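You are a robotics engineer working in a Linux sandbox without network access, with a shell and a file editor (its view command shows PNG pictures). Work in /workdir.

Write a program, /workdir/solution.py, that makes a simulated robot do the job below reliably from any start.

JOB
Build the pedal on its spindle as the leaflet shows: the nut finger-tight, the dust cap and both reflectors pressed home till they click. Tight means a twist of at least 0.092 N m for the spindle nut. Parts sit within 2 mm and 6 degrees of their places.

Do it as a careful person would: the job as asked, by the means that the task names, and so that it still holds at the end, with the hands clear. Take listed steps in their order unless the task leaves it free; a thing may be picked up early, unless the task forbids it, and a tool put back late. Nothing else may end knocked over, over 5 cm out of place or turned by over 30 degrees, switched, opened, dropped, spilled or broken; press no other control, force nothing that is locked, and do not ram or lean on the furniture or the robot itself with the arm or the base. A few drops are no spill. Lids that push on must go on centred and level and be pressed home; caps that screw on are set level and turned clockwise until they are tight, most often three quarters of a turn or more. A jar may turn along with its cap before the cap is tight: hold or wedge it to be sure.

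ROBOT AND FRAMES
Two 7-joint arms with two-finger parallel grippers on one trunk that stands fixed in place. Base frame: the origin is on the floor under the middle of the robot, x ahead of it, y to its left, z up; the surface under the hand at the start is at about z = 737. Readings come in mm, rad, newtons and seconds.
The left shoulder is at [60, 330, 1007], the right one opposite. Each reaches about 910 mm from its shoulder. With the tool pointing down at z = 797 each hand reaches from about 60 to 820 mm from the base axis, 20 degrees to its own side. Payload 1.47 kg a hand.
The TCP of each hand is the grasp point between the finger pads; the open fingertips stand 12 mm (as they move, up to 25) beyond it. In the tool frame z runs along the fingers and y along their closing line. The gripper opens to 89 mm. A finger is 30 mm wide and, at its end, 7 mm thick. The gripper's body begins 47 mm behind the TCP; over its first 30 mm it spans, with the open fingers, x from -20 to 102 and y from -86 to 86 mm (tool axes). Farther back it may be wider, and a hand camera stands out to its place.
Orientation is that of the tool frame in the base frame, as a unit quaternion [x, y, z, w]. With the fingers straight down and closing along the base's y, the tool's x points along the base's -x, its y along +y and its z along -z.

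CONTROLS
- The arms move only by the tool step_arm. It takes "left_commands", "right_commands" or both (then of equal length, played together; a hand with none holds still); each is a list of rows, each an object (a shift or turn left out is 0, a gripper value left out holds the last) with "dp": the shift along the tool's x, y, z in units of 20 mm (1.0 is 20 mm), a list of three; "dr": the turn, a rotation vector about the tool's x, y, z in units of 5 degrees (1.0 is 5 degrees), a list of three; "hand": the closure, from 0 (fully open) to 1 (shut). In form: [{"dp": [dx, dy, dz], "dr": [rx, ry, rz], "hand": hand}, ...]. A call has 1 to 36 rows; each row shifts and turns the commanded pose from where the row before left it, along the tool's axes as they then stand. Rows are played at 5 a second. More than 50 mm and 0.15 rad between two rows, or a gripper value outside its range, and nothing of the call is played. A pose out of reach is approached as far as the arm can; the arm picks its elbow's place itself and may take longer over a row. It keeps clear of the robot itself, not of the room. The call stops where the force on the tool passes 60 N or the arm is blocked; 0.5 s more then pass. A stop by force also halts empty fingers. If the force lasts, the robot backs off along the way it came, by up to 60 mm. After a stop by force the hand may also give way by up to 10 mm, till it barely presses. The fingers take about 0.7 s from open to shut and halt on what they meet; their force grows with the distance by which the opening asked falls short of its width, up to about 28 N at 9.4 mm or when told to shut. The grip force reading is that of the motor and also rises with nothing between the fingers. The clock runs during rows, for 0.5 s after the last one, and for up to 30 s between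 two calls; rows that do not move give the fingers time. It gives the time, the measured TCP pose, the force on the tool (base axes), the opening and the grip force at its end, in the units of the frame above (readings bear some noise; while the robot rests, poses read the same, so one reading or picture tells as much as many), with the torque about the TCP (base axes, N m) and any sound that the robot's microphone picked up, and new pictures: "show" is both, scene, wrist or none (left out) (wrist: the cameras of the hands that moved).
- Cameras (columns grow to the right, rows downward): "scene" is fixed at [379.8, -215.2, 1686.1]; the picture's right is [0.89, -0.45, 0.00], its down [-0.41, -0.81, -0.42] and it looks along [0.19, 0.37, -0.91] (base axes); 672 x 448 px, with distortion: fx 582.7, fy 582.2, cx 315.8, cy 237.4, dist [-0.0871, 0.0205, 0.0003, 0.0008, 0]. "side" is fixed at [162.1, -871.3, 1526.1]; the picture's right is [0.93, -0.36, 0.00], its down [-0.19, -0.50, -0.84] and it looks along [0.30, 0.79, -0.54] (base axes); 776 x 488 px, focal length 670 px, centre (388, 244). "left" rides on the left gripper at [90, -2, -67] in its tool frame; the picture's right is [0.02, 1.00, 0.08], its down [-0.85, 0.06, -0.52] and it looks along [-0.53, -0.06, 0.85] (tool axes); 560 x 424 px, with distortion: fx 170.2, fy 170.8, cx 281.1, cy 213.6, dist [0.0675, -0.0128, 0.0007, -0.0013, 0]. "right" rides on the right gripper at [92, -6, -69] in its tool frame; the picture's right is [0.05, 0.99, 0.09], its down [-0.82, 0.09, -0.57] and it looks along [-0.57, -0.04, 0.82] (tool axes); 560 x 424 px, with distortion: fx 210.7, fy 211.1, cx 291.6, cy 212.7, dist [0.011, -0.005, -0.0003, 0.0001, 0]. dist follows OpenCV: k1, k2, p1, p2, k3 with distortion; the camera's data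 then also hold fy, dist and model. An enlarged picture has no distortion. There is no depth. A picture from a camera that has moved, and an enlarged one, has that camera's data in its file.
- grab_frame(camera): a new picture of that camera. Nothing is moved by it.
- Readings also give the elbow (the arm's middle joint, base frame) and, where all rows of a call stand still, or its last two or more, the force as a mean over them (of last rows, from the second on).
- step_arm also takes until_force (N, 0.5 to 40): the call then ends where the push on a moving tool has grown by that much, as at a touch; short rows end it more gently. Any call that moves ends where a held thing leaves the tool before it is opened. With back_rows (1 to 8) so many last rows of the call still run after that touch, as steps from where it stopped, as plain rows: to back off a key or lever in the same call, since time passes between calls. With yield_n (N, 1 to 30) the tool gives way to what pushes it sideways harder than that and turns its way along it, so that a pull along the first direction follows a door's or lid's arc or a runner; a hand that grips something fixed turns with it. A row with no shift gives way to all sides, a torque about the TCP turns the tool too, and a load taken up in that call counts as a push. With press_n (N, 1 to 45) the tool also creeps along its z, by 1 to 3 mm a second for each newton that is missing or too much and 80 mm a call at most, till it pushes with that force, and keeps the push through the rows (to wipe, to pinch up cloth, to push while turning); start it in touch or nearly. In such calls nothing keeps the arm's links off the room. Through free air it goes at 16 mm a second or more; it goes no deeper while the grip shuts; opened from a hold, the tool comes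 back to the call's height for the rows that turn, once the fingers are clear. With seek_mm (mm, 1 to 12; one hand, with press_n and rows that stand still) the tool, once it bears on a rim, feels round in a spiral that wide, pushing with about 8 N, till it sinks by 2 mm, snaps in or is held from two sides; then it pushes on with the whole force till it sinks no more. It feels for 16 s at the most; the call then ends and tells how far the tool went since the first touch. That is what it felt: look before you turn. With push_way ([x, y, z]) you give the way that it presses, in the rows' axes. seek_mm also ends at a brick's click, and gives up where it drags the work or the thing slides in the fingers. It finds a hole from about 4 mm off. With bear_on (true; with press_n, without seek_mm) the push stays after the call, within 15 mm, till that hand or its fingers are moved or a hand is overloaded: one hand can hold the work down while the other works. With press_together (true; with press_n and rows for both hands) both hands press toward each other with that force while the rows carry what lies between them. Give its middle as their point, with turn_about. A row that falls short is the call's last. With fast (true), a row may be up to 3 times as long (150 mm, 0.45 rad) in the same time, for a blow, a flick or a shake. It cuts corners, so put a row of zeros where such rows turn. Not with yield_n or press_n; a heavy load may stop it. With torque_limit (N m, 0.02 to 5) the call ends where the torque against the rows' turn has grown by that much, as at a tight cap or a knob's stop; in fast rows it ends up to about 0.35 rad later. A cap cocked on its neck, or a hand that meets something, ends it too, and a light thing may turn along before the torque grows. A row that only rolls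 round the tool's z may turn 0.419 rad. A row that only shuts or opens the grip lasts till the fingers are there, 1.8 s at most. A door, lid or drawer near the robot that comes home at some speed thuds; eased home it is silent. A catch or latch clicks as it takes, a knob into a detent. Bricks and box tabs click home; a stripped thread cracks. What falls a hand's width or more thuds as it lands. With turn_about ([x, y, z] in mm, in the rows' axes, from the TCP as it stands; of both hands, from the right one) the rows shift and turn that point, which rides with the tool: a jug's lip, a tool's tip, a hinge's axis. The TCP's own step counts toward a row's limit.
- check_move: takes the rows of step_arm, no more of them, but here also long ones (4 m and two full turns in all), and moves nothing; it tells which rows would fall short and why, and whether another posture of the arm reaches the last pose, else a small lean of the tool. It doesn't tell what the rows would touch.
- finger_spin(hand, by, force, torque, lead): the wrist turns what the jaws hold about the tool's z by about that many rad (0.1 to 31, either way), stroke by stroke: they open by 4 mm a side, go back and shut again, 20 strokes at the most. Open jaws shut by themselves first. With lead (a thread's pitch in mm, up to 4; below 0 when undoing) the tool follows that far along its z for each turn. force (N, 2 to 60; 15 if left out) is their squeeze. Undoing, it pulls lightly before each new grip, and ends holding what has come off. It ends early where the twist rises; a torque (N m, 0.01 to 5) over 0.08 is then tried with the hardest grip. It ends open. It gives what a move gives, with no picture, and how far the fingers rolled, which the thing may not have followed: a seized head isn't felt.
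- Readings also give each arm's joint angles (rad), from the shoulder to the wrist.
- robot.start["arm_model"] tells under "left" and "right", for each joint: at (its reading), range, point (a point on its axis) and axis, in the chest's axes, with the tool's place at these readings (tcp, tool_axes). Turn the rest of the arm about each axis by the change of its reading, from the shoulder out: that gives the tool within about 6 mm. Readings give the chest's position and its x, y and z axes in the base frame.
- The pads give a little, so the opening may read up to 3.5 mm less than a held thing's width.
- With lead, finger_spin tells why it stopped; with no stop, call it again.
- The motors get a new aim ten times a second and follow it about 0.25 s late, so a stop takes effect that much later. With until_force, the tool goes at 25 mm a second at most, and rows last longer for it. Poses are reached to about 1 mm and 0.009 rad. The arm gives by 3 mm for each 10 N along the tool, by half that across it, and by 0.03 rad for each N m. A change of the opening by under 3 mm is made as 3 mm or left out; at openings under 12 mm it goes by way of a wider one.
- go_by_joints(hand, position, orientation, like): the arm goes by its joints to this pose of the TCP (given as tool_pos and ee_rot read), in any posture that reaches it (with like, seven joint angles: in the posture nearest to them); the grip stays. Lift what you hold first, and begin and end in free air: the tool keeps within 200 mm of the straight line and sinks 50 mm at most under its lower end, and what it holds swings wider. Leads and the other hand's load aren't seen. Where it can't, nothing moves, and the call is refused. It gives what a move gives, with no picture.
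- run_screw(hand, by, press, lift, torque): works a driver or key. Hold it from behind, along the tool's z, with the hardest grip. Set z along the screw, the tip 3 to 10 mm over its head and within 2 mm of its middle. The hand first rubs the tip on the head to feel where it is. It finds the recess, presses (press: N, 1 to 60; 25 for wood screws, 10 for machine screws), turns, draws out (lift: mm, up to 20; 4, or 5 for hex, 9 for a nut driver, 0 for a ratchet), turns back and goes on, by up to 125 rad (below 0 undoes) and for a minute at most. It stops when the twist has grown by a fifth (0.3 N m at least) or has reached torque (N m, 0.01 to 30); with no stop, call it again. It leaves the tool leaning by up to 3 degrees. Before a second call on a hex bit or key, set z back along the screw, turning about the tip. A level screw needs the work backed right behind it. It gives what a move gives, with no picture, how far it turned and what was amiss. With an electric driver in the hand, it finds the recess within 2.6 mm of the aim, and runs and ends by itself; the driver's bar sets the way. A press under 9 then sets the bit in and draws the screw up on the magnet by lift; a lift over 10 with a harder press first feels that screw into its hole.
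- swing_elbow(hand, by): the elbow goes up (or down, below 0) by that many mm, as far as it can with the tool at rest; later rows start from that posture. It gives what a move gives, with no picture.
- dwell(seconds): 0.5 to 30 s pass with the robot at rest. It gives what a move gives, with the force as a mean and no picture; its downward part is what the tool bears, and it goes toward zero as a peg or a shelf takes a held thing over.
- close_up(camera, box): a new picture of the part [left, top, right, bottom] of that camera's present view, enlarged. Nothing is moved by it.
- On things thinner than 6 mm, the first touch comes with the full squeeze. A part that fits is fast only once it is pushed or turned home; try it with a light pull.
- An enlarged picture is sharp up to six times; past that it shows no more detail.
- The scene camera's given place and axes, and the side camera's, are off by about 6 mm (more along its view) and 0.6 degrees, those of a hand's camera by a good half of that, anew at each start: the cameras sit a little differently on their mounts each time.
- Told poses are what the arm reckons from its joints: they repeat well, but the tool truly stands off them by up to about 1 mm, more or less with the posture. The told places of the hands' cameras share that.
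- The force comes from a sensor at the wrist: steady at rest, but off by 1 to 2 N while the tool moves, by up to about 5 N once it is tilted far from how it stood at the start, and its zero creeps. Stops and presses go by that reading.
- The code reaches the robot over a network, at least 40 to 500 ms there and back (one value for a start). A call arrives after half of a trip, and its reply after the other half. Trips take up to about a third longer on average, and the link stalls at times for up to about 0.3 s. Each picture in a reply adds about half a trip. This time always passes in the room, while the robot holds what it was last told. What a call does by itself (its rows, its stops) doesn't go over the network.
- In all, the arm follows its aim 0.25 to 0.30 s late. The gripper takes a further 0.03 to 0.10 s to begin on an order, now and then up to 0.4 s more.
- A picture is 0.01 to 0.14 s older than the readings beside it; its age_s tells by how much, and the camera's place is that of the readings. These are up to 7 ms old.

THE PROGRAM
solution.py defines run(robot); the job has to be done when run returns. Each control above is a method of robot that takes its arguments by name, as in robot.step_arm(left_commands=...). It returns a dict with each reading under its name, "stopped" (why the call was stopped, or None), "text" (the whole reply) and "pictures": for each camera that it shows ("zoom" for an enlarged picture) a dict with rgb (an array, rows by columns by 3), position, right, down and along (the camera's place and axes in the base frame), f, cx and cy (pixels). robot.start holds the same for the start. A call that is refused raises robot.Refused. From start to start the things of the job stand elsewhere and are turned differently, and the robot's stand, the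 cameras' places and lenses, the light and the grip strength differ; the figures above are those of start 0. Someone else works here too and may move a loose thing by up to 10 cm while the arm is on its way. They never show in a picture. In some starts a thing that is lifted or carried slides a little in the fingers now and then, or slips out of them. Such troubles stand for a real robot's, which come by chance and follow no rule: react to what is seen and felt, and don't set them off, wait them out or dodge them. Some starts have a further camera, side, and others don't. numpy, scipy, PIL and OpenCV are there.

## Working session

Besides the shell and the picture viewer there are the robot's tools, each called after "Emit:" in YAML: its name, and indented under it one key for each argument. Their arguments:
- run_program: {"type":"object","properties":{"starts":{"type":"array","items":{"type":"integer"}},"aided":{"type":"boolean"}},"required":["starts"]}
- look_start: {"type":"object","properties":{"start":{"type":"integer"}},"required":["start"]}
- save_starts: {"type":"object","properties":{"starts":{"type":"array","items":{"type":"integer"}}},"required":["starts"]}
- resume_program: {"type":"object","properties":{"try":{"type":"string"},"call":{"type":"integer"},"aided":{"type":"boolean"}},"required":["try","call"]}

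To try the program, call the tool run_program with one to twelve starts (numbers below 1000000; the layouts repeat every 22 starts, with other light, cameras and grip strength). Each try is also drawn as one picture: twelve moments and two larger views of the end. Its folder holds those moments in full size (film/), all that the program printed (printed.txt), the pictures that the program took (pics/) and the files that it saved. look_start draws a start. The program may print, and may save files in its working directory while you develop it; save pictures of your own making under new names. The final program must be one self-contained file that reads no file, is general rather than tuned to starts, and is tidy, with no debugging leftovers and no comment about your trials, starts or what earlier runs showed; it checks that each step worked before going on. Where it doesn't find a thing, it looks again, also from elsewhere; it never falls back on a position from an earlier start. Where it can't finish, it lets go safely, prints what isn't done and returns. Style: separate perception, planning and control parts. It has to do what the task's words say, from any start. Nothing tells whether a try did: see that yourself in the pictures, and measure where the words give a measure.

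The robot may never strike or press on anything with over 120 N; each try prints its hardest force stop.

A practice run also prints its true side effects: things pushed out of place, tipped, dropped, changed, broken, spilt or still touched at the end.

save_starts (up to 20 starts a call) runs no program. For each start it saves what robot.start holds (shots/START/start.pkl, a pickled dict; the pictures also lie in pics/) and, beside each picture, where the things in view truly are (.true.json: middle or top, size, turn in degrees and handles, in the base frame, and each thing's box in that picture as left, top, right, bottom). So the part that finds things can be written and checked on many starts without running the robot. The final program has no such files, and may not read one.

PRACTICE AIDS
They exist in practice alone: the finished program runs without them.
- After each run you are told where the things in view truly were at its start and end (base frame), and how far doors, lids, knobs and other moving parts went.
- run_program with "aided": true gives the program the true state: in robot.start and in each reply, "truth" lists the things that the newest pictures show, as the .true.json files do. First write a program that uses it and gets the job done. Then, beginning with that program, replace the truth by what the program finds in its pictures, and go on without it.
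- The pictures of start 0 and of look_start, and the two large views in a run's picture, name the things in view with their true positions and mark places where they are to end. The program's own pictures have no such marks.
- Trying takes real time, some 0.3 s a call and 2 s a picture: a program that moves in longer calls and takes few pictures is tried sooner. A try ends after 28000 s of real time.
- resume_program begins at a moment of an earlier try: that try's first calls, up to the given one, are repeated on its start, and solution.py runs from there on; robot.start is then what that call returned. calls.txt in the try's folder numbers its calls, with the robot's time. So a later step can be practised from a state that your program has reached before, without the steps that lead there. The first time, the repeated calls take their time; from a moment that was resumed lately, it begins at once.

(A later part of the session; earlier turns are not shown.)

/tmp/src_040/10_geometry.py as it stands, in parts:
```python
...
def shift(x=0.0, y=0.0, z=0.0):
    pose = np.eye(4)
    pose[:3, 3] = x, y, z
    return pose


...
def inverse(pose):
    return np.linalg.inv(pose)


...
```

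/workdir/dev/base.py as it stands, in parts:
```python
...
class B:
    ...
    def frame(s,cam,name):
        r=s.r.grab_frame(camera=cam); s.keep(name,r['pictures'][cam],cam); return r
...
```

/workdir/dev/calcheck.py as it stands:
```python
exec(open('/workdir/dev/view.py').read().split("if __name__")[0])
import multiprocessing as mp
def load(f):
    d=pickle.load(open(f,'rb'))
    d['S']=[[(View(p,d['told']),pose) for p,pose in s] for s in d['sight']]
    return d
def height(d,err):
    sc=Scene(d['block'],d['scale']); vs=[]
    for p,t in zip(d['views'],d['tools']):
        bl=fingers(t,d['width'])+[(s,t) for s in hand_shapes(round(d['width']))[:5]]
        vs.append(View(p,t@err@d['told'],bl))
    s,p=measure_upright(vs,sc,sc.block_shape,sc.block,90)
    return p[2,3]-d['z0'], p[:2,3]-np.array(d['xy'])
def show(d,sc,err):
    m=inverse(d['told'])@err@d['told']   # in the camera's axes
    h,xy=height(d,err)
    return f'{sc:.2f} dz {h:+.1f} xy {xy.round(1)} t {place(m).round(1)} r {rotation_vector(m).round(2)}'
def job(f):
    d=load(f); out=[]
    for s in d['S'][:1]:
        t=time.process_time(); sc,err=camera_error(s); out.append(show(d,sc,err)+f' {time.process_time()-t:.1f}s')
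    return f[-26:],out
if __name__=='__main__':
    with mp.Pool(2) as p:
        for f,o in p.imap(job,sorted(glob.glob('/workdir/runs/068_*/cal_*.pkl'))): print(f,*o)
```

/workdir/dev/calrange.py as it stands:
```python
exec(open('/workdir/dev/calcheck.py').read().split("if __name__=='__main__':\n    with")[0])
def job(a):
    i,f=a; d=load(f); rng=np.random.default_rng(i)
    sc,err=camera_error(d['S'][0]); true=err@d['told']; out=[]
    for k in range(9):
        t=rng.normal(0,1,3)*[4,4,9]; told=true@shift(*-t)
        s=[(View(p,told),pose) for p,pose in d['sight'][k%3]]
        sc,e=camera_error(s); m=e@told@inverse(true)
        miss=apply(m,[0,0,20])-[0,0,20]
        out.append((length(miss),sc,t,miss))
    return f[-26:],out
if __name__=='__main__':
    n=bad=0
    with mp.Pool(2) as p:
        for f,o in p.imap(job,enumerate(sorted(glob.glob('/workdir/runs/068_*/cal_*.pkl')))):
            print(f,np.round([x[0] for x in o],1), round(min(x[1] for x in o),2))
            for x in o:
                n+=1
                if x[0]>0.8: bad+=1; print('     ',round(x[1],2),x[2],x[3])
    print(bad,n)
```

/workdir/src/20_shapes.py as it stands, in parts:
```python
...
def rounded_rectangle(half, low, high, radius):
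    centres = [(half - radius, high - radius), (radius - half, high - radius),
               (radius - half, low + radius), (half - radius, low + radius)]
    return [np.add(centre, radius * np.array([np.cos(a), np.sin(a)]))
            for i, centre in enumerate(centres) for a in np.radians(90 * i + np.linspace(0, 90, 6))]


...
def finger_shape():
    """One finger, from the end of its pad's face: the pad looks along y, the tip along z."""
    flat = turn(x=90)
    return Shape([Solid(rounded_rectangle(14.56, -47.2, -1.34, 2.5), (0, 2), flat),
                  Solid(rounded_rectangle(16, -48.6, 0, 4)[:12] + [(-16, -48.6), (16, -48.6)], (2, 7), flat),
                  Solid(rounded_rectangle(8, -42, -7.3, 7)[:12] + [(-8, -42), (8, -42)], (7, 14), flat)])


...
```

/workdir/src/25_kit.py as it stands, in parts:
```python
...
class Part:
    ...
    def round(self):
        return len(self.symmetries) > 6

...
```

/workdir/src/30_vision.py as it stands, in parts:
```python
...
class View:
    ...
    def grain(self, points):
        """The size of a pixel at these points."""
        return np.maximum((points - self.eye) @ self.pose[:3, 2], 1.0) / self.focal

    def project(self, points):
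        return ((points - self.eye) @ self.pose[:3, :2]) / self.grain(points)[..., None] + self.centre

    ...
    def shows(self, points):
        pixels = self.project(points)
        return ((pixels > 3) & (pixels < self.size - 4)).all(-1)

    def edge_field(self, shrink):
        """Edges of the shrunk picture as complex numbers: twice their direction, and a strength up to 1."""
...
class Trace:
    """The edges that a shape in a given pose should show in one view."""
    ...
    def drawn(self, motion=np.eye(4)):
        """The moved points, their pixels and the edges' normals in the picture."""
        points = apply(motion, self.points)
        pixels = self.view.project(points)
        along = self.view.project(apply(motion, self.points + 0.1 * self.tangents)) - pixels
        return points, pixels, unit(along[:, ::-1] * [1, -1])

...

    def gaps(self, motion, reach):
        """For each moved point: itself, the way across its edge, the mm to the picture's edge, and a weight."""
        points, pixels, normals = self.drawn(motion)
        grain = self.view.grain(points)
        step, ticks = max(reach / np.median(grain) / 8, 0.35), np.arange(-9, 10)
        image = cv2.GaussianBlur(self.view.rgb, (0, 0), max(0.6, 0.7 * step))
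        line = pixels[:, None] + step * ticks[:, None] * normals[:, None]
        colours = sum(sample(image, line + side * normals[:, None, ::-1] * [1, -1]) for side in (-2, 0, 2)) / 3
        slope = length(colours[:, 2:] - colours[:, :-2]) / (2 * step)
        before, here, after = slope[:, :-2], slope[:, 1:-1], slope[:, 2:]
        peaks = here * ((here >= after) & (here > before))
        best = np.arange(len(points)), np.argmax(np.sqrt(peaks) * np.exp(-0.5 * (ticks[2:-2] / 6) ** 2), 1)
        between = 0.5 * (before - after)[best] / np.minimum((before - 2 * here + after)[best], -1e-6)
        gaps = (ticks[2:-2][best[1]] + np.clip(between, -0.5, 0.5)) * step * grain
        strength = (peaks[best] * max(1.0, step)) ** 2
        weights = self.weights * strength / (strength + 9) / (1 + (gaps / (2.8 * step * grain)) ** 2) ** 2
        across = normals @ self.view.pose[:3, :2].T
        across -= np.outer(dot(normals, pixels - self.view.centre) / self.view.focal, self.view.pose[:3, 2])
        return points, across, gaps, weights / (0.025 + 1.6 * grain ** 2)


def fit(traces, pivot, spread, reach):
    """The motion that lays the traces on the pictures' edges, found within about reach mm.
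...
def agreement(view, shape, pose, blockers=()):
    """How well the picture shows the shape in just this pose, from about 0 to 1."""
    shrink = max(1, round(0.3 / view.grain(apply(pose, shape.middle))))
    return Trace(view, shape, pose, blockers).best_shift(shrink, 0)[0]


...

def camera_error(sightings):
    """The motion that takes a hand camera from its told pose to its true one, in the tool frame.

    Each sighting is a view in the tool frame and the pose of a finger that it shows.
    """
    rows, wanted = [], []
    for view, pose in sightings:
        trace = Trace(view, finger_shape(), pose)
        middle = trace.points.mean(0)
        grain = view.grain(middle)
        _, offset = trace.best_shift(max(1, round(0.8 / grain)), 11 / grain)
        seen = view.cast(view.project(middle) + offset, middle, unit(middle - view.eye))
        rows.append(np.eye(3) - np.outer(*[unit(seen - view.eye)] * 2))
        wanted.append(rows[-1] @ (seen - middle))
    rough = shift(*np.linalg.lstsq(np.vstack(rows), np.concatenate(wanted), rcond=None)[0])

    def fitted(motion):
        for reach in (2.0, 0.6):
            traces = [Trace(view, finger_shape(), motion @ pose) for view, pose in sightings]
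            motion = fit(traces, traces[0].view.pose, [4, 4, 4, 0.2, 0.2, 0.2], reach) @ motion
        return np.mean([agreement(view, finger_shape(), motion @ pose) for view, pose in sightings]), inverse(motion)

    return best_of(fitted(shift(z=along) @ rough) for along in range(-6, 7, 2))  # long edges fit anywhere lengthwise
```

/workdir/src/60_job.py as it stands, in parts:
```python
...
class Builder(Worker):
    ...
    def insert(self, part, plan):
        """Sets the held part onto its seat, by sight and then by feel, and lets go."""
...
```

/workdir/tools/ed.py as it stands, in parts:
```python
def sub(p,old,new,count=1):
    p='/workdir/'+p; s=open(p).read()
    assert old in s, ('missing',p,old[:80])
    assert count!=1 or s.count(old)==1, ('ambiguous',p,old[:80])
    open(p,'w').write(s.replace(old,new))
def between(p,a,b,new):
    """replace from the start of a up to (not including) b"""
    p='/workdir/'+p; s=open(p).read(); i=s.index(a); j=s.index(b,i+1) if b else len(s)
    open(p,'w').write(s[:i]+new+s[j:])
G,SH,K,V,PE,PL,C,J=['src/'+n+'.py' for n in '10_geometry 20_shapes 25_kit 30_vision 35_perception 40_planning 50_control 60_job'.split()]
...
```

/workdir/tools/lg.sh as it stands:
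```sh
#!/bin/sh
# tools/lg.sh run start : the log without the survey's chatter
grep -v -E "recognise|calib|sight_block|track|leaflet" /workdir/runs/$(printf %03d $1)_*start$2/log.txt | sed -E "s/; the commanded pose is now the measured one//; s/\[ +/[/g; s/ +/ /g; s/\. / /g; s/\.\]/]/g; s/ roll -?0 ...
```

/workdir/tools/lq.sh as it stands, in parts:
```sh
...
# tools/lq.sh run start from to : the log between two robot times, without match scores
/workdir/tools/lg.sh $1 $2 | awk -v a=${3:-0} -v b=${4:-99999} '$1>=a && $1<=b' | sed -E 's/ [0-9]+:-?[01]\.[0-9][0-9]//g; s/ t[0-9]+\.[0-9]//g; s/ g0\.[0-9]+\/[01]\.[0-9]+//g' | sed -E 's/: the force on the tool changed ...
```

```bash
cd /workdir && grep -n "finger_shape\|fingers(" src/*.py | cut -c1-150 && python3 - <<'EOF'
import sys; sys.path.insert(0,'/workdir/tools')
from ed import *
sub(SH,'''rounded_rectangle(14.56, -47.2, -1.34, 2.5)''','''rounded_rectangle(14.56, -38.65, -1.34, 2.5)''')
sub(SH,'''rounded_rectangle(16, -48.6, 0, 4)[:12] + [(-16, -48.6), (16, -48.6)]''','''rounded_rectangle(16, -40, 0, 4)[:12] + [(-16, -40), (16, -40)]''')
between(V,'def camera_error(sightings):',None,'''def camera_error(sightings):
    """How well the fingers show, and the motion from a hand camera's told pose to its true one, in the tool frame.

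    Each sighting is a view in the tool frame and the pose of a finger that it shows.
    """
    told, shape = sightings[0][0].pose, finger_shape()
    shifts = np.mgrid[-13:13:0.8, -13:13:0.8, -26:27:2].reshape(3, -1).T @ told[:3, :3].T
    motion = shift(*shifts[sum(Trace(view, shape, pose).support(shifts) for view, pose in sightings).argmax()])
    for reach in (2.0, 0.6):
        traces = [Trace(view, shape, motion @ pose) for view, pose in sightings]
        motion = fit(traces, told, [4, 4, 4, 0.2, 0.2, 0.2], reach) @ motion
    return min(agreement(view, shape, motion @ pose) for view, pose in sightings), inverse(motion)
''')
sub(V,'''    def gaps(self, motion, reach):''','''    def support(self, shifts):
        """How much of the edges lies within about a millimetre of the picture's, after each of these shifts in space."""
        shrink = max(1, round(0.8 / np.median(self.view.grain(self.points))))
        field, total = np.pad(self.view.edge_field(shrink), (0, 1)), 0
        for point, _, normal, weight in zip(*self.drawn(), self.weights):
            cells = (self.view.project(point + shifts) + 0.5) // shrink
            cols, rows = np.clip(cells, -1, np.array(field.shape[::-1]) - 1).astype(int).T
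            total += weight * (field[rows, cols] * (normal @ [1, -1j]) ** 2).real
        return total

    def gaps(self, motion, reach):''')
EOF
tail -32 src/30_vision.py; time python3 dev/calcheck.py
```

```text
src/20_shapes.py:221:def finger_shape():
src/20_shapes.py:229:def fingers(tool, width):
src/20_shapes.py:231:    return [(finger_shape(), tool @ turn(z=angle) @ shift(0, -width / 2, fingertip(width))) for angle in (0, 180)]
src/20_shapes.py:255:    return (np.vstack([apply(pose, finger) for _, pose in fingers(np.eye(4), width)]),
src/30_vision.py:170:        trace = Trace(view, finger_shape(), pose)
src/30_vision.py:181:            traces = [Trace(view, finger_shape(), motion @ pose) for view, pose in sightings]
src/30_vision.py:183:        return np.mean([agreement(view, finger_shape(), motion @ pose) for view, pose in sightings]), inverse(motion)
src/35_perception.py:64:    def sight_fingers(self, width, which):
src/35_perception.py:66:        poses = [fingers(np.eye(4), width)[k][1] for k in which]
src/35_perception.py:67:        picture, _ = self.shoot(np.vstack([around(apply(pose, finger_shape().points), 9) for pose in poses]))
src/60_job.py:102:            sightings = camera.sight_fingers(self.arm.width, (0, 1))
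src/60_job.py:104:            camera.calibrate(sightings + [s for k in (0, 1) for s in camera.sight_fingers(self.arm.width, (k,))])
src/60_job.py:109:        blockers = fingers(arm.pose, arm.width) + [(shape, arm.pose) for shape in hand_shapes(round(arm.width))[:5]]
        pivot = placed(axes, apply(pose, shape.middle))
        pose = fit([Trace(view, shape, pose, blockers) for view in views], pivot, spread, now) @ pose
    return pose


def match(view, shape, guesses, radius, spread, blockers=(), axes=np.eye(4), level=True):
    """Slides each guess up to radius mm, level or across the view, and refines the best: (agreement, pose)."""
    found = []
    for guess in guesses:
        middle = apply(guess, shape.middle)
        grain = view.grain(middle)
        shrink = max(1, round(np.clip(shape.radius / 32, 0.45, 5) / grain))
        score, offset = Trace(view, shape, guess, blockers).best_shift(shrink, radius / grain)
        target = view.cast(view.project(middle) + offset, middle, UP if level else unit(middle - view.eye))
        found.append((score, shift(*target - middle) @ guess, 2.2 * shrink * grain))
    poses = [refine([view], shape, pose, spread, reach, blockers, axes)
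             for _, pose, reach in sorted(found, key=lambda entry: -entry[0])[:3]]
    return best_of((agreement(view, shape, pose, blockers), pose) for pose in poses)


def camera_error(sightings):
    """How well the fingers show, and the motion from a hand camera's told pose to its true one, in the tool frame.

    Each sighting is a view in the tool frame and the pose of a finger that it shows.
    """
    told, shape = sightings[0][0].pose, finger_shape()
    shifts = np.mgrid[-13:13:0.8, -13:13:0.8, -26:27:2].reshape(3, -1).T @ told[:3, :3].T
    motion = shift(*shifts[sum(Trace(view, shape, pose).support(shifts) for view, pose in sightings).argmax()])
    for reach in (2.0, 0.6):
        traces = [Trace(view, shape, motion @ pose) for view, pose in sightings]
        motion = fit(traces, told, [4, 4, 4, 0.2, 0.2, 0.2], reach) @ motion
    return min(agreement(view, shape, motion @ pose) for view, pose in sightings), inverse(motion)
/068_start114/cal_left.pkl 0.62 dz +0.2 xy [-0.  -0.7] t [-2.4 -2.6  8.5] r [ 0.13 -0.15 -0.11] 2.7s
068_start114/cal_right.pkl 0.65 dz -0.4 xy [0.9 0.1] t [-3.8 -2.2  0.6] r [0.01 0.28 0.05] 2.8s
/068_start166/cal_left.pkl 0.65 dz +0.8 xy [-0.6 -0.2] t [0.3 1.4 9.4] r [-0.17 -0.41  0.06] 2.5s
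068_start166/cal_right.pkl 0.62 dz +1.2 xy [0.8 0.4] t [-0.1  1.1  1.1] r [0.04 0.25 0.02] 2.6s
/068_start176/cal_left.pkl 0.64 dz +0.8 xy [-0.2 -0.2] t [ 2.7 -3.   5.6] r [ 0.18 -0.   -0.11] 2.6s
068_start176/cal_right.pkl 0.65 dz -0.1 xy [0.4 0.2] t [ 1.9 -0.3  0.8] r [0.01 0.15 0.09] 2.6s
/068_start191/cal_left.pkl 0.65 dz +0.8 xy [-0.7  0.1] t [-3.2 -0.9  1.3] r [ 0.07 -0.02 -0.19] 2.7s
068_start191/cal_right.pkl 0.64 dz -0.3 xy [ 0.1 -1.7] t [ 0.6 -2.2 -8.4] r [-0.   -0.3  -0.11] 2.6s
/068_start217/cal_left.pkl 0.62 dz -1.2 xy [ 1.  -0.1] t [-0.7  1.  -2. ] r [ 0.25 -0.13 -0.39] 2.6s
068_start217/cal_right.pkl 0.64 dz -0.3 xy [0.2 0.4] t [-5.8 -2.9  4.9] r [ 0.54 -0.17 -0.1 ] 2.6s
/068_start239/cal_left.pkl 0.66 dz +0.0 xy [1.5 1. ] t [ 0.8 -1.3  8.4] r [ 0.31 -0.15 -0.37] 2.6s
068_start239/cal_right.pkl 0.67 dz +0.0 xy [0.8 1.3] t [-0.9 -4.5 -7.1] r [ 0.21 -0.37  0.05] 2.7s
/068_start241/cal_left.pkl 0.65 dz +0.8 xy [-0.1  0.9] t [1.1 0.7 6.1] r [-0.05 -0.15  0.19] 2.6s
068_start241/cal_right.pkl 0.67 dz -0.3 xy [-0.6  0. ] t [ 0.8 -0.9  0.9] r [ 0.04 -0.18  0.23] 2.8s
/068_start244/cal_left.pkl 0.64 dz +0.7 xy [-0.7  0.1] t [  2.2   2.3 -12.3] r [ 0.17 -0.09  0.16] 2.5s
068_start244/cal_right.pkl 0.65 dz -0.1 xy [-0.7 -0. ] t [-3.2 -1.9  4.5] r [ 0.17 -0.    0.07] 2.7s
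real	0m22.221s
user	0m42.325s
sys	0m0.505s
```

```bash
cd /workdir && time python3 dev/calrange.py
```

```text
/068_start114/cal_left.pkl [0. 0. 0. 0. 0. 0. 0. 0. 0.] 0.62
068_start114/cal_right.pkl [0.  0.3 0.4 0.  0.3 0.4 0.  0.3 0.4] 0.63
/068_start166/cal_left.pkl [0.  0.3 0.2 0.  0.3 0.2 0.  0.3 0.2] 0.64
068_start166/cal_right.pkl [0.  0.3 0.  0.  0.3 0.  0.  0.3 0. ] 0.62
/068_start176/cal_left.pkl [0.  0.3 0.1 0.  0.3 0.1 0.  0.3 0.1] 0.62
068_start176/cal_right.pkl [0.  0.1 0.1 0.  0.1 0.1 0.  0.1 0.1] 0.64
/068_start191/cal_left.pkl [0.  0.1 0.1 0.  0.1 0.1 0.  0.1 0.1] 0.65
068_start191/cal_right.pkl [0.  0.1 0.  0.  0.1 0.  0.  0.1 0. ] 0.6
/068_start217/cal_left.pkl [0. 0. 0. 0. 0. 0. 0. 0. 0.] 0.62
068_start217/cal_right.pkl [0.1 0.3 0.4 0.1 0.3 0.4 0.1 0.3 0.4] 0.64
/068_start239/cal_left.pkl [0.  0.1 0.1 0.  0.1 0.1 0.  0.1 0.1] 0.66
068_start239/cal_right.pkl [0.  0.1 0.1 0.  0.1 0.1 0.  0.1 0.1] 0.64
/068_start241/cal_left.pkl [0. 0. 0. 0. 0. 0. 0. 0. 0.] 0.65
068_start241/cal_right.pkl [0.  0.1 0.  0.  0.1 0.  0.  0.1 0. ] 0.65
/068_start244/cal_left.pkl [0.  0.1 0.2 0.  0.1 0.2 0.  0.1 0.2] 0.62
068_start244/cal_right.pkl [0.  0.3 0.  0.  0.3 0.  0.3 0.3 0. ] 0.59
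0 144
real	1m53.113s
user	3m40.772s
sys	0m0.804s
```

```bash
cd /workdir && awk 'length>120{print FILENAME": "FNR": "length}' src/*.py; sed -i 's/"""How much of the edges lies within about a millimetre of the picture.s, after each of these shifts in space."""/"""How much of the edges lies within about 1 mm of the picture'"'"'s, after each of these shifts in space."""/' src/30_vision.py; awk 'length>120{print FILENAME": "FNR": "length}' src/*.py; grep -n "camera_error\|calibrat" dev/log.py; tools/build.sh dev/log.py
```

```text
src/30_vision.py: 96: 121
39:_wrap(_G,'camera_error',lambda r,s:_p('calib',round(r[0],2),place(r[1]@s[0][0].pose)-s[0][0].eye,rotation_vector(r[1])))
2460 solution.py
```

Emit:
run_program:
  starts: [239,244,196,197,218,219,252,253,254,255,256,257]

```text
start 239: the program ran to its end; ended at 1491 s after 995 calls; force stops 0; side effects: none; picture: runs/069_start239/film.png
truly, at the start (base frame, mm): pedal seal middle [574.0, -112.0, 758.0], turned -88.0 degrees; red sealed bearing middle [599.0, 155.0, 759.0], turned 73.0 degrees; pedal body middle [639.0, -128.0, 787.0], turned 160.0 degrees; green sealed bearing middle [665.0, 149.0, 760.0], turned -96.0 degrees; spindle nut middle [571.0, 47.0, 753.0], turned 160.0 degrees; dust cap middle [825.0, -181.0, 748.0], turned -125.0 degrees; pedal reflector middle [715.0, -111.0, 773.0], turned 77.0 degrees; pedal reflector middle [741.0, -114.0, 773.0], turned 93.0 degrees; spindle block middle [638.0, 16.0, 811.0], turned -96.0 degrees; pedal board middle [666.0, 14.0, 750.0], turned -96.0 degrees
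truly, at the end (base frame, mm): pedal seal middle [639.0, 17.0, 788.0], turned -113.0 degrees; red sealed bearing middle [639.0, 17.0, 793.0], turned 86.0 degrees; pedal body middle [639.0, 17.0, 825.0], turned 84.0 degrees; green sealed bearing middle [638.0, 17.0, 860.0], turned -112.0 degrees; spindle nut middle [638.0, 17.0, 868.0], turned 180.0 degrees; dust cap middle [638.0, 17.0, 868.0], turned -111.0 degrees; pedal reflector middle [635.0, -22.0, 828.0], turned 84.0 degrees; pedal reflector middle [642.0, 55.0, 828.0], turned 84.0 degrees
seal: fitted
red bearing: fitted
body: the body is not in the fingers
body: it has turned in the fingers
body: the body is not in the fingers
body: fitted
green bearing: it did not go on
green bearing: fitted
nut: fitted
dust cap: fitted
first reflector: fitted
second reflector: fitted
real 1956 cpu 199 views 151 elbow 365.1

start 244: the program ran to its end; ended at 1340 s after 922 calls; force stops 0; side effects: none; picture: runs/069_start244/film.png
truly, at the start (base frame, mm): pedal seal middle [673.0, 142.0, 758.0], turned 71.0 degrees; red sealed bearing middle [606.0, 143.0, 759.0], turned -91.0 degrees; pedal body middle [616.0, 237.0, 777.0], turned -144.0 degrees; green sealed bearing middle [603.0, -141.0, 760.0], turned 87.0 degrees; spindle nut middle [518.0, 87.0, 741.0], turned 93.0 degrees; dust cap middle [516.0, 159.0, 747.0], turned 60.0 degrees; pedal reflector middle [754.0, -126.0, 774.0], turned 80.0 degrees; pedal reflector middle [759.0, -168.0, 774.0], turned 72.0 degrees; spindle block middle [659.0, 0.0, 814.0], turned -91.0 degrees
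truly, at the end (base frame, mm): pedal seal middle [661.0, 0.0, 790.0], turned 177.0 degrees; red sealed bearing middle [661.0, 1.0, 795.0], turned -101.0 degrees; pedal body middle [661.0, 1.0, 829.0], turned 90.0 degrees; green sealed bearing middle [661.0, 1.0, 866.0], turned 142.0 degrees; spindle nut middle [661.0, 1.0, 874.0], turned 103.0 degrees; dust cap middle [661.0, 1.0, 875.0], turned 53.0 degrees; pedal reflector middle [661.0, 42.0, 832.0], turned 92.0 degrees; pedal reflector middle [661.0, -40.0, 833.0], turned 88.0 degrees
seal: the seal is not in the fingers
seal: fitted
red bearing: fitted
body: fitted
green bearing: it has turned in the fingers
green bearing: fitted
nut: it could not be taken from where it was last seen
nut: fitted
dust cap: fitted
first reflector: fitted
second reflector: fitted
real 1706 cpu 142 views 116 elbow 403.0

start 196: the program ran to its end; ended at 1659 s after 971 calls; force stops 0; side effects: none; picture: runs/069_start196/film.png
truly, at the start (base frame, mm): pedal seal middle [693.0, 99.0, 755.0], turned 98.0 degrees; red sealed bearing middle [622.0, 103.0, 756.0], turned 69.0 degrees; pedal body middle [731.0, 189.0, 774.0], turned -107.0 degrees; green sealed bearing middle [608.0, -177.0, 757.0], turned -99.0 degrees; spindle nut middle [733.0, 76.0, 750.0], turned -92.0 degrees; dust cap middle [655.0, -262.0, 744.0], turned -150.0 degrees; pedal reflector middle [745.0, -144.0, 771.0], turned 94.0 degrees; pedal reflector middle [768.0, -165.0, 771.0], turned 96.0 degrees; spindle block middle [669.0, -40.0, 810.0], turned -93.0 degrees; pedal board middle [698.0, -42.0, 747.0], turned -93.0 degrees
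truly, at the end (base frame, mm): pedal seal middle [672.0, -39.0, 786.0], turned 62.0 degrees; red sealed bearing middle [672.0, -38.0, 791.0], turned 57.0 degrees; pedal body middle [672.0, -38.0, 825.0], turned 87.0 degrees; green sealed bearing middle [672.0, -39.0, 861.0], turned -83.0 degrees; spindle nut middle [672.0, -39.0, 869.0], turned 100.0 degrees; dust cap middle [672.0, -38.0, 870.0], turned -140.0 degrees; pedal reflector middle [674.0, 2.0, 828.0], turned 87.0 degrees; pedal reflector middle [670.0, -79.0, 828.0], turned 86.0 degrees
seal: fitted
red bearing: fitted
body: fitted
green bearing: it has turned in the fingers
green bearing: fitted
nut: fitted
dust cap: fitted
first reflector: fitted
second reflector: fitted
real 2166 cpu 148 views 117 elbow 438.0

start 197: the program ran to its end; ended at 1497 s after 825 calls; force stops 0; side effects: none; picture: runs/069_start197/film.png
truly, at the start (base frame, mm): pedal seal middle [552.0, -48.0, 765.0], turned 77.0 degrees; red sealed bearing middle [530.0, 230.0, 766.0], turned -69.0 degrees; pedal body middle [728.0, 193.0, 795.0], turned -105.0 degrees; green sealed bearing middle [598.0, 236.0, 766.0], turned 101.0 degrees; spindle nut middle [502.0, 168.0, 759.0], turned -176.0 degrees; dust cap middle [675.0, 331.0, 753.0], turned -174.0 degrees; pedal reflector middle [708.0, 4.0, 780.0], turned 93.0 degrees; pedal reflector middle [717.0, -24.0, 780.0], turned 86.0 degrees; spindle block middle [594.0, 94.0, 819.0], turned -86.0 degrees; pedal board middle [623.0, 97.0, 756.0], turned -86.0 degrees
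truly, at the end (base frame, mm): pedal seal middle [596.0, 95.0, 796.0], turned 89.0 degrees; red sealed bearing middle [596.0, 95.0, 800.0], turned -91.0 degrees; pedal body middle [596.0, 94.0, 834.0], turned 95.0 degrees; green sealed bearing middle [596.0, 94.0, 871.0], turned 78.0 degrees; spindle nut middle [595.0, 94.0, 879.0], turned -44.0 degrees; dust cap middle [596.0, 94.0, 879.0], turned 151.0 degrees; pedal reflector middle [592.0, 135.0, 837.0], turned 95.0 degrees; pedal reflector middle [599.0, 54.0, 837.0], turned 95.0 degrees
seal: fitted
red bearing: fitted
body: fitted
green bearing: fitted
nut: fitted
dust cap: fitted
first reflector: fitted
second reflector: it could not be taken from where it was last seen
second reflector: fitted
real 1813 cpu 158 views 115 elbow 466.2

start 218: the program ran to its end; ended at 1117 s after 792 calls; force stops 0; side effects: none; picture: runs/069_start218/film.png
truly, at the start (base frame, mm): pedal seal middle [693.0, 99.0, 755.0], turned 98.0 degrees; red sealed bearing middle [623.0, 103.0, 756.0], turned 69.0 degrees; pedal body middle [731.0, 189.0, 774.0], turned -107.0 degrees; green sealed bearing middle [608.0, -178.0, 757.0], turned -99.0 degrees; spindle nut middle [733.0, 76.0, 750.0], turned -92.0 degrees; dust cap middle [655.0, -262.0, 744.0], turned -150.0 degrees; pedal reflector middle [745.0, -145.0, 771.0], turned 93.0 degrees; pedal reflector middle [768.0, -166.0, 771.0], turned 95.0 degrees; spindle block middle [669.0, -41.0, 810.0], turned -93.0 degrees; pedal board middle [698.0, -42.0, 747.0], turned -93.0 degrees
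truly, at the end (base frame, mm): pedal seal middle [672.0, -39.0, 786.0], turned 100.0 degrees; red sealed bearing middle [672.0, -39.0, 791.0], turned 97.0 degrees; pedal body middle [672.0, -39.0, 825.0], turned 87.0 degrees; green sealed bearing middle [672.0, -39.0, 861.0], turned -9.0 degrees; spindle nut middle [672.0, -39.0, 869.0], turned 40.0 degrees; dust cap middle [672.0, -39.0, 870.0], turned -132.0 degrees; pedal reflector middle [674.0, 1.0, 828.0], turned 88.0 degrees; pedal reflector middle [670.0, -79.0, 828.0], turned 87.0 degrees
seal: fitted
red bearing: fitted
body: fitted
green bearing: it has turned in the fingers
green bearing: fitted
nut: fitted
dust cap: fitted
first reflector: fitted
second reflector: fitted
real 1477 cpu 131 views 102 elbow 386.1

start 219: the program ran to its end; ended at 1406 s after 990 calls; force stops 0; side effects: none; picture: runs/069_start219/film.png
truly, at the start (base frame, mm): pedal seal middle [530.0, 230.0, 765.0], turned -86.0 degrees; red sealed bearing middle [597.0, 238.0, 766.0], turned -61.0 degrees; pedal body middle [728.0, 193.0, 795.0], turned -105.0 degrees; green sealed bearing middle [551.0, -50.0, 766.0], turned 102.0 degrees; spindle nut middle [502.0, 168.0, 759.0], turned -176.0 degrees; dust cap middle [675.0, 331.0, 753.0], turned -174.0 degrees; pedal reflector middle [708.0, 4.0, 780.0], turned 94.0 degrees; pedal reflector middle [717.0, -24.0, 780.0], turned 86.0 degrees; spindle block middle [594.0, 94.0, 819.0], turned -86.0 degrees; pedal board middle [623.0, 97.0, 756.0], turned -86.0 degrees
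truly, at the end (base frame, mm): pedal seal middle [596.0, 94.0, 796.0], turned -103.0 degrees; red sealed bearing middle [596.0, 94.0, 800.0], turned -22.0 degrees; pedal body middle [596.0, 94.0, 834.0], turned 94.0 degrees; green sealed bearing middle [596.0, 93.0, 871.0], turned 102.0 degrees; spindle nut middle [596.0, 94.0, 879.0], turned -37.0 degrees; dust cap middle [596.0, 94.0, 879.0], turned 162.0 degrees; pedal reflector middle [593.0, 134.0, 837.0], turned 96.0 degrees; pedal reflector middle [600.0, 53.0, 837.0], turned 92.0 degrees
seal: fitted
red bearing: fitted
body: fitted
green bearing: fitted
nut: fitted
dust cap: fitted
first reflector: fitted
second reflector: it could not be taken from where it was last seen
second reflector: fitted
real 1834 cpu 177 views 129 elbow 423.9

start 252: the program ran to its end; ended at 1320 s after 808 calls; force stops 1, the hardest at 60 N; side effects: none; picture: runs/069_start252/film.png
truly, at the start (base frame, mm): pedal seal middle [549.0, 208.0, 759.0], turned 81.0 degrees; red sealed bearing middle [546.0, -75.0, 760.0], turned 89.0 degrees; pedal body middle [454.0, 28.0, 755.0], turned -34.0 degrees; green sealed bearing middle [618.0, 209.0, 761.0], turned -95.0 degrees; spindle nut middle [537.0, -184.0, 742.0], turned 121.0 degrees; dust cap middle [640.0, 176.0, 760.0], turned -145.0 degrees; pedal reflector middle [715.0, -12.0, 775.0], turned 98.0 degrees; pedal reflector middle [711.0, -64.0, 775.0], turned 113.0 degrees; spindle block middle [602.0, 66.0, 815.0], turned -91.0 degrees; pedal board middle [631.0, 66.0, 750.0], turned -91.0 degrees
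truly, at the end (base frame, mm): pedal seal middle [604.0, 67.0, 790.0], turned 65.0 degrees; red sealed bearing middle [604.0, 67.0, 795.0], turned 43.0 degrees; pedal body middle [603.0, 67.0, 830.0], turned 89.0 degrees; green sealed bearing middle [604.0, 67.0, 867.0], turned -78.0 degrees; spindle nut middle [603.0, 67.0, 875.0], turned -17.0 degrees; dust cap middle [603.0, 67.0, 876.0], turned -106.0 degrees; pedal reflector middle [604.0, 108.0, 833.0], turned 89.0 degrees; pedal reflector middle [603.0, 26.0, 833.0], turned 88.0 degrees
seal: fitted
red bearing: fitted
body: fitted
green bearing: fitted
nut: fitted
dust cap: fitted
first reflector: fitted
second reflector: fitted
real 1715 cpu 153 views 110 elbow 411.2

start 253: the program ran to its end; ended at 1084 s after 766 calls; force stops 0; side effects: none; picture: runs/069_start253/film.png
truly, at the start (base frame, mm): pedal seal middle [508.0, -99.0, 769.0], turned 90.0 degrees; red sealed bearing middle [600.0, 169.0, 770.0], turned 83.0 degrees; pedal body middle [696.0, -64.0, 799.0], turned 113.0 degrees; green sealed bearing middle [663.0, 147.0, 770.0], turned 63.0 degrees; spindle nut middle [766.0, 86.0, 763.0], turned 81.0 degrees; dust cap middle [488.0, 128.0, 758.0], turned 150.0 degrees; pedal reflector middle [653.0, -119.0, 784.0], turned 70.0 degrees; pedal reflector middle [641.0, -142.0, 784.0], turned 81.0 degrees; spindle block middle [604.0, 18.0, 824.0], turned -109.0 degrees
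truly, at the end (base frame, mm): pedal seal middle [605.0, 18.0, 800.0], turned 112.0 degrees; red sealed bearing middle [605.0, 18.0, 805.0], turned 64.0 degrees; pedal body middle [606.0, 18.0, 839.0], turned 71.0 degrees; green sealed bearing middle [605.0, 18.0, 875.0], turned 41.0 degrees; spindle nut middle [605.0, 18.0, 884.0], turned -47.0 degrees; dust cap middle [606.0, 18.0, 884.0], turned 152.0 degrees; pedal reflector middle [619.0, 57.0, 842.0], turned 71.0 degrees; pedal reflector middle [592.0, -20.0, 842.0], turned 69.0 degrees
seal: fitted
red bearing: fitted
body: fitted
green bearing: fitted
nut: fitted
dust cap: fitted
first reflector: fitted
second reflector: fitted
real 1466 cpu 149 views 114 elbow 420.9

start 254: the program ran to its end; ended at 1338 s after 763 calls; force stops 0; side effects: none; picture: runs/069_start254/film.png
truly, at the start (base frame, mm): pedal seal middle [599.0, 176.0, 755.0], turned 81.0 degrees; red sealed bearing middle [666.0, 163.0, 756.0], turned -83.0 degrees; pedal body middle [757.0, 168.0, 786.0], turned 48.0 degrees; green sealed bearing middle [547.0, -107.0, 757.0], turned -116.0 degrees; spindle nut middle [699.0, 119.0, 750.0], turned -111.0 degrees; dust cap middle [628.0, -154.0, 756.0], turned -167.0 degrees; pedal reflector middle [696.0, -95.0, 771.0], turned 96.0 degrees; pedal reflector middle [688.0, -146.0, 771.0], turned -91.0 degrees; spindle block middle [627.0, 24.0, 811.0], turned -101.0 degrees; pedal board middle [656.0, 18.0, 746.0], turned -101.0 degrees
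truly, at the end (base frame, mm): pedal seal middle [628.0, 24.0, 787.0], turned 90.0 degrees; red sealed bearing middle [628.0, 24.0, 792.0], turned -38.0 degrees; pedal body middle [628.0, 24.0, 827.0], turned -100.0 degrees; green sealed bearing middle [628.0, 24.0, 864.0], turned -162.0 degrees; spindle nut middle [628.0, 24.0, 872.0], turned -103.0 degrees; dust cap middle [628.0, 24.0, 873.0], turned -155.0 degrees; pedal reflector middle [636.0, 65.0, 830.0], turned 80.0 degrees; pedal reflector middle [621.0, -17.0, 830.0], turned -103.0 degrees
seal: fitted
red bearing: it has turned in the fingers
red bearing: fitted
body: fitted
green bearing: fitted
nut: fitted
dust cap: fitted
first reflector: fitted
second reflector: fitted
real 1819 cpu 162 views 115 elbow 476.1

start 255: the program ran to its end; ended at 1480 s after 932 calls; force stops 0; side effects: none; picture: runs/069_start255/film.png
truly, at the start (base frame, mm): pedal seal middle [561.0, 173.0, 756.0], turned -75.0 degrees; red sealed bearing middle [527.0, -110.0, 757.0], turned -80.0 degrees; pedal body middle [757.0, 235.0, 752.0], turned 113.0 degrees; green sealed bearing middle [630.0, 166.0, 757.0], turned -74.0 degrees; spindle nut middle [782.0, 21.0, 739.0], turned -115.0 degrees; dust cap middle [547.0, 119.0, 756.0], turned 20.0 degrees; pedal reflector middle [692.0, -76.0, 772.0], turned 76.0 degrees; pedal reflector middle [677.0, -108.0, 772.0], turned 65.0 degrees; spindle block middle [598.0, 26.0, 812.0], turned -97.0 degrees; pedal board middle [627.0, 22.0, 747.0], turned -97.0 degrees
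truly, at the end (base frame, mm): pedal seal middle [600.0, 27.0, 788.0], turned -99.0 degrees; red sealed bearing middle [600.0, 27.0, 792.0], turned -72.0 degrees; pedal body middle [600.0, 27.0, 827.0], turned 81.0 degrees; green sealed bearing middle [600.0, 26.0, 864.0], turned -87.0 degrees; spindle nut middle [600.0, 26.0, 873.0], turned 7.0 degrees; dust cap middle [600.0, 27.0, 873.0], turned 49.0 degrees; pedal reflector middle [594.0, -14.0, 830.0], turned 81.0 degrees; pedal reflector middle [606.0, 68.0, 830.0], turned 81.0 degrees
seal: fitted
red bearing: fitted
body: fitted
green bearing: fitted
nut: fitted
dust cap: fitted
first reflector: fitted
second reflector: fitted
real 1834 cpu 166 views 112 elbow 469.0

start 256: the program ran to its end; ended at 1372 s after 969 calls; force stops 1, the hardest at 60 N; side effects: none; picture: runs/069_start256/film.png
truly, at the start (base frame, mm): pedal seal middle [553.0, 97.0, 762.0], turned -68.0 degrees; red sealed bearing middle [620.0, 108.0, 763.0], turned -71.0 degrees; pedal body middle [660.0, 202.0, 780.0], turned 178.0 degrees; green sealed bearing middle [595.0, -167.0, 764.0], turned -96.0 degrees; spindle nut middle [659.0, -232.0, 746.0], turned 76.0 degrees; dust cap middle [787.0, 27.0, 752.0], turned 96.0 degrees; pedal reflector middle [715.0, -99.0, 777.0], turned 116.0 degrees; pedal reflector middle [764.0, -129.0, 777.0], turned 111.0 degrees; spindle block middle [624.0, -27.0, 814.0], turned -81.0 degrees; pedal board middle [652.0, -23.0, 754.0], turned -81.0 degrees
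truly, at the end (base frame, mm): pedal seal middle [622.0, -28.0, 792.0], turned -82.0 degrees; red sealed bearing middle [622.0, -28.0, 796.0], turned -92.0 degrees; pedal body middle [622.0, -28.0, 829.0], turned 98.0 degrees; green sealed bearing middle [622.0, -28.0, 864.0], turned -100.0 degrees; spindle nut middle [622.0, -28.0, 871.0], turned 78.0 degrees; dust cap middle [622.0, -28.0, 872.0], turned 70.0 degrees; pedal reflector middle [616.0, 10.0, 832.0], turned 98.0 degrees; pedal reflector middle [627.0, -66.0, 832.0], turned 98.0 degrees
seal: fitted
red bearing: fitted
body: fitted
green bearing: fitted
nut: fitted
dust cap: fitted
first reflector: fitted
second reflector: fitted
real 1770 cpu 135 views 111 elbow 378.1

start 257: the program ran to its end; ended at 1270 s after 842 calls; force stops 0; side effects: none; picture: runs/069_start257/film.png
truly, at the start (base frame, mm): pedal seal middle [567.0, -205.0, 771.0], turned 58.0 degrees; red sealed bearing middle [618.0, 88.0, 772.0], turned -73.0 degrees; pedal body middle [731.0, 135.0, 802.0], turned 134.0 degrees; green sealed bearing middle [551.0, 84.0, 772.0], turned -87.0 degrees; spindle nut middle [807.0, -15.0, 753.0], turned 7.0 degrees; dust cap middle [523.0, 41.0, 771.0], turned -33.0 degrees; pedal reflector middle [724.0, -140.0, 787.0], turned 89.0 degrees; pedal reflector middle [743.0, -211.0, 787.0], turned 78.0 degrees; spindle block middle [614.0, -57.0, 827.0], turned -87.0 degrees; pedal board middle [644.0, -55.0, 762.0], turned -87.0 degrees
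truly, at the end (base frame, mm): pedal seal middle [617.0, -56.0, 803.0], turned 64.0 degrees; red sealed bearing middle [617.0, -56.0, 808.0], turned -64.0 degrees; pedal body middle [617.0, -56.0, 843.0], turned 93.0 degrees; green sealed bearing middle [617.0, -56.0, 880.0], turned -31.0 degrees; spindle nut middle [617.0, -56.0, 889.0], turned 47.0 degrees; dust cap middle [617.0, -56.0, 889.0], turned -39.0 degrees; pedal reflector middle [619.0, -98.0, 846.0], turned 92.0 degrees; pedal reflector middle [615.0, -14.0, 846.0], turned 95.0 degrees
seal: fitted
red bearing: fitted
body: fitted
green bearing: it has turned in the fingers
green bearing: fitted
nut: fitted
dust cap: fitted
first reflector: fitted
second reflector: fitted
real 1726 cpu 150 views 110 elbow 371.0
```

```bash
cd /workdir && for r in 053 054 064 065 066 069; do echo "== $r"; for d in runs/${r}_start*; do grep -h "turned in the\|did not go on\|not in the fingers\|not come away" $d/printed.txt | sed "s|^|${d##*_}: |"; done; done; cat tools/lq.sh; cat tools/lf.sh; ls runs/069_start252 | grep -v "^v[0-9]" 
```

```text
== 053
start201: green bearing: it has turned in the fingers
start202: body: the body is not in the fingers
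start205: body: the body is not in the fingers
start209: second reflector: the second reflector is not in the fingers
start209: second reflector: it has turned in the fingers
== 054
start213: green bearing: it has turned in the fingers
start214: seal: the seal is not in the fingers
start214: seal: it did not come away in the fingers
start214: seal: it did not come away in the fingers
start214: seal: it did not come away in the fingers
start214: seal: it did not come away in the fingers
start214: seal: it did not come away in the fingers
start214: seal: it did not come away in the fingers
start214: seal: it did not come away in the fingers
start214: seal: it did not come away in the fingers
start217: body: the body is not in the fingers
start220: green bearing: it did not come away in the fingers
start220: first reflector: it did not come away in the fingers
start220: second reflector: the second reflector is not in the fingers
start222: green bearing: the green bearing is not in the fingers
start222: green bearing: it has turned in the fingers
start223: green bearing: it did not come away in the fingers
== 064
start128: second reflector: the second reflector is not in the fingers
start128: second reflector: the second reflector is not in the fingers
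start224: green bearing: the green bearing is not in the fingers
start224: second reflector: the second reflector is not in the fingers
start230: second reflector: the second reflector is not in the fingers
== 065
start42: green bearing: it has turned in the fingers
start42: first reflector: the first reflector is not in the fingers
start43: body: the body is not in the fingers
== 066
start243: first reflector: it did not go on
start243: second reflector: the second reflector is not in the fingers
start244: green bearing: it has turned in the fingers
start244: dust cap: the dust cap is not in the fingers
start244: second reflector: the second reflector is not in the fingers
start246: first reflector: the first reflector is not in the fingers
start246: first reflector: the first reflector is not in the fingers
== 069
start196: green bearing: it has turned in the fingers
start218: green bearing: it has turned in the fingers
start239: body: the body is not in the fingers
start239: body: it has turned in the fingers
start239: body: the body is not in the fingers
start239: green bearing: it did not go on
start244: seal: the seal is not in the fingers
start244: green bearing: it has turned in the fingers
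start254: red bearing: it has turned in the fingers
start257: green bearing: it has turned in the fingers
#!/bin/sh
# tools/lq.sh run start from to : the log between two robot times, without match scores
/workdir/tools/lg.sh $1 $2 | awk -v a=${3:-0} -v b=${4:-99999} '$1>=a && $1<=b' | sed -E 's/ [0-9]+:-?[01]\.[0-9][0-9]//g; s/ t[0-9]+\.[0-9]//g; s/ g0\.[0-9]+\/[01]\.[0-9]+//g' | sed -E 's/: the force on the tool changed[^]]*/ touch/; s/ =-?[01]\.[0-9]+//g' | cut -c1-${W:-280}
#!/bin/sh
# tools/lf.sh run start from to : the full log between two robot times
awk -F'[]/]' -v a=$3 -v b=$4 '$3>=a && $3<=b' /workdir/runs/$(printf %03d $1)_start$2/log.txt | sed -E 's/^\[[0-9]+\/[0-9]+\/([0-9]+)\]/\1/; s/ +/ /g; s/: the force on the tool changed[^]]*/ touch/; s/ roll -?0//g; s/ tilt 0.0//g; s/(h [0-9]+\.[0-9])[0-9]+/\1/' | grep -v "not reached" | cut -c1-${W:-230}
calls.txt
film
film.png
fits.pkl
log.txt
pics
printed.txt
solution.py
```

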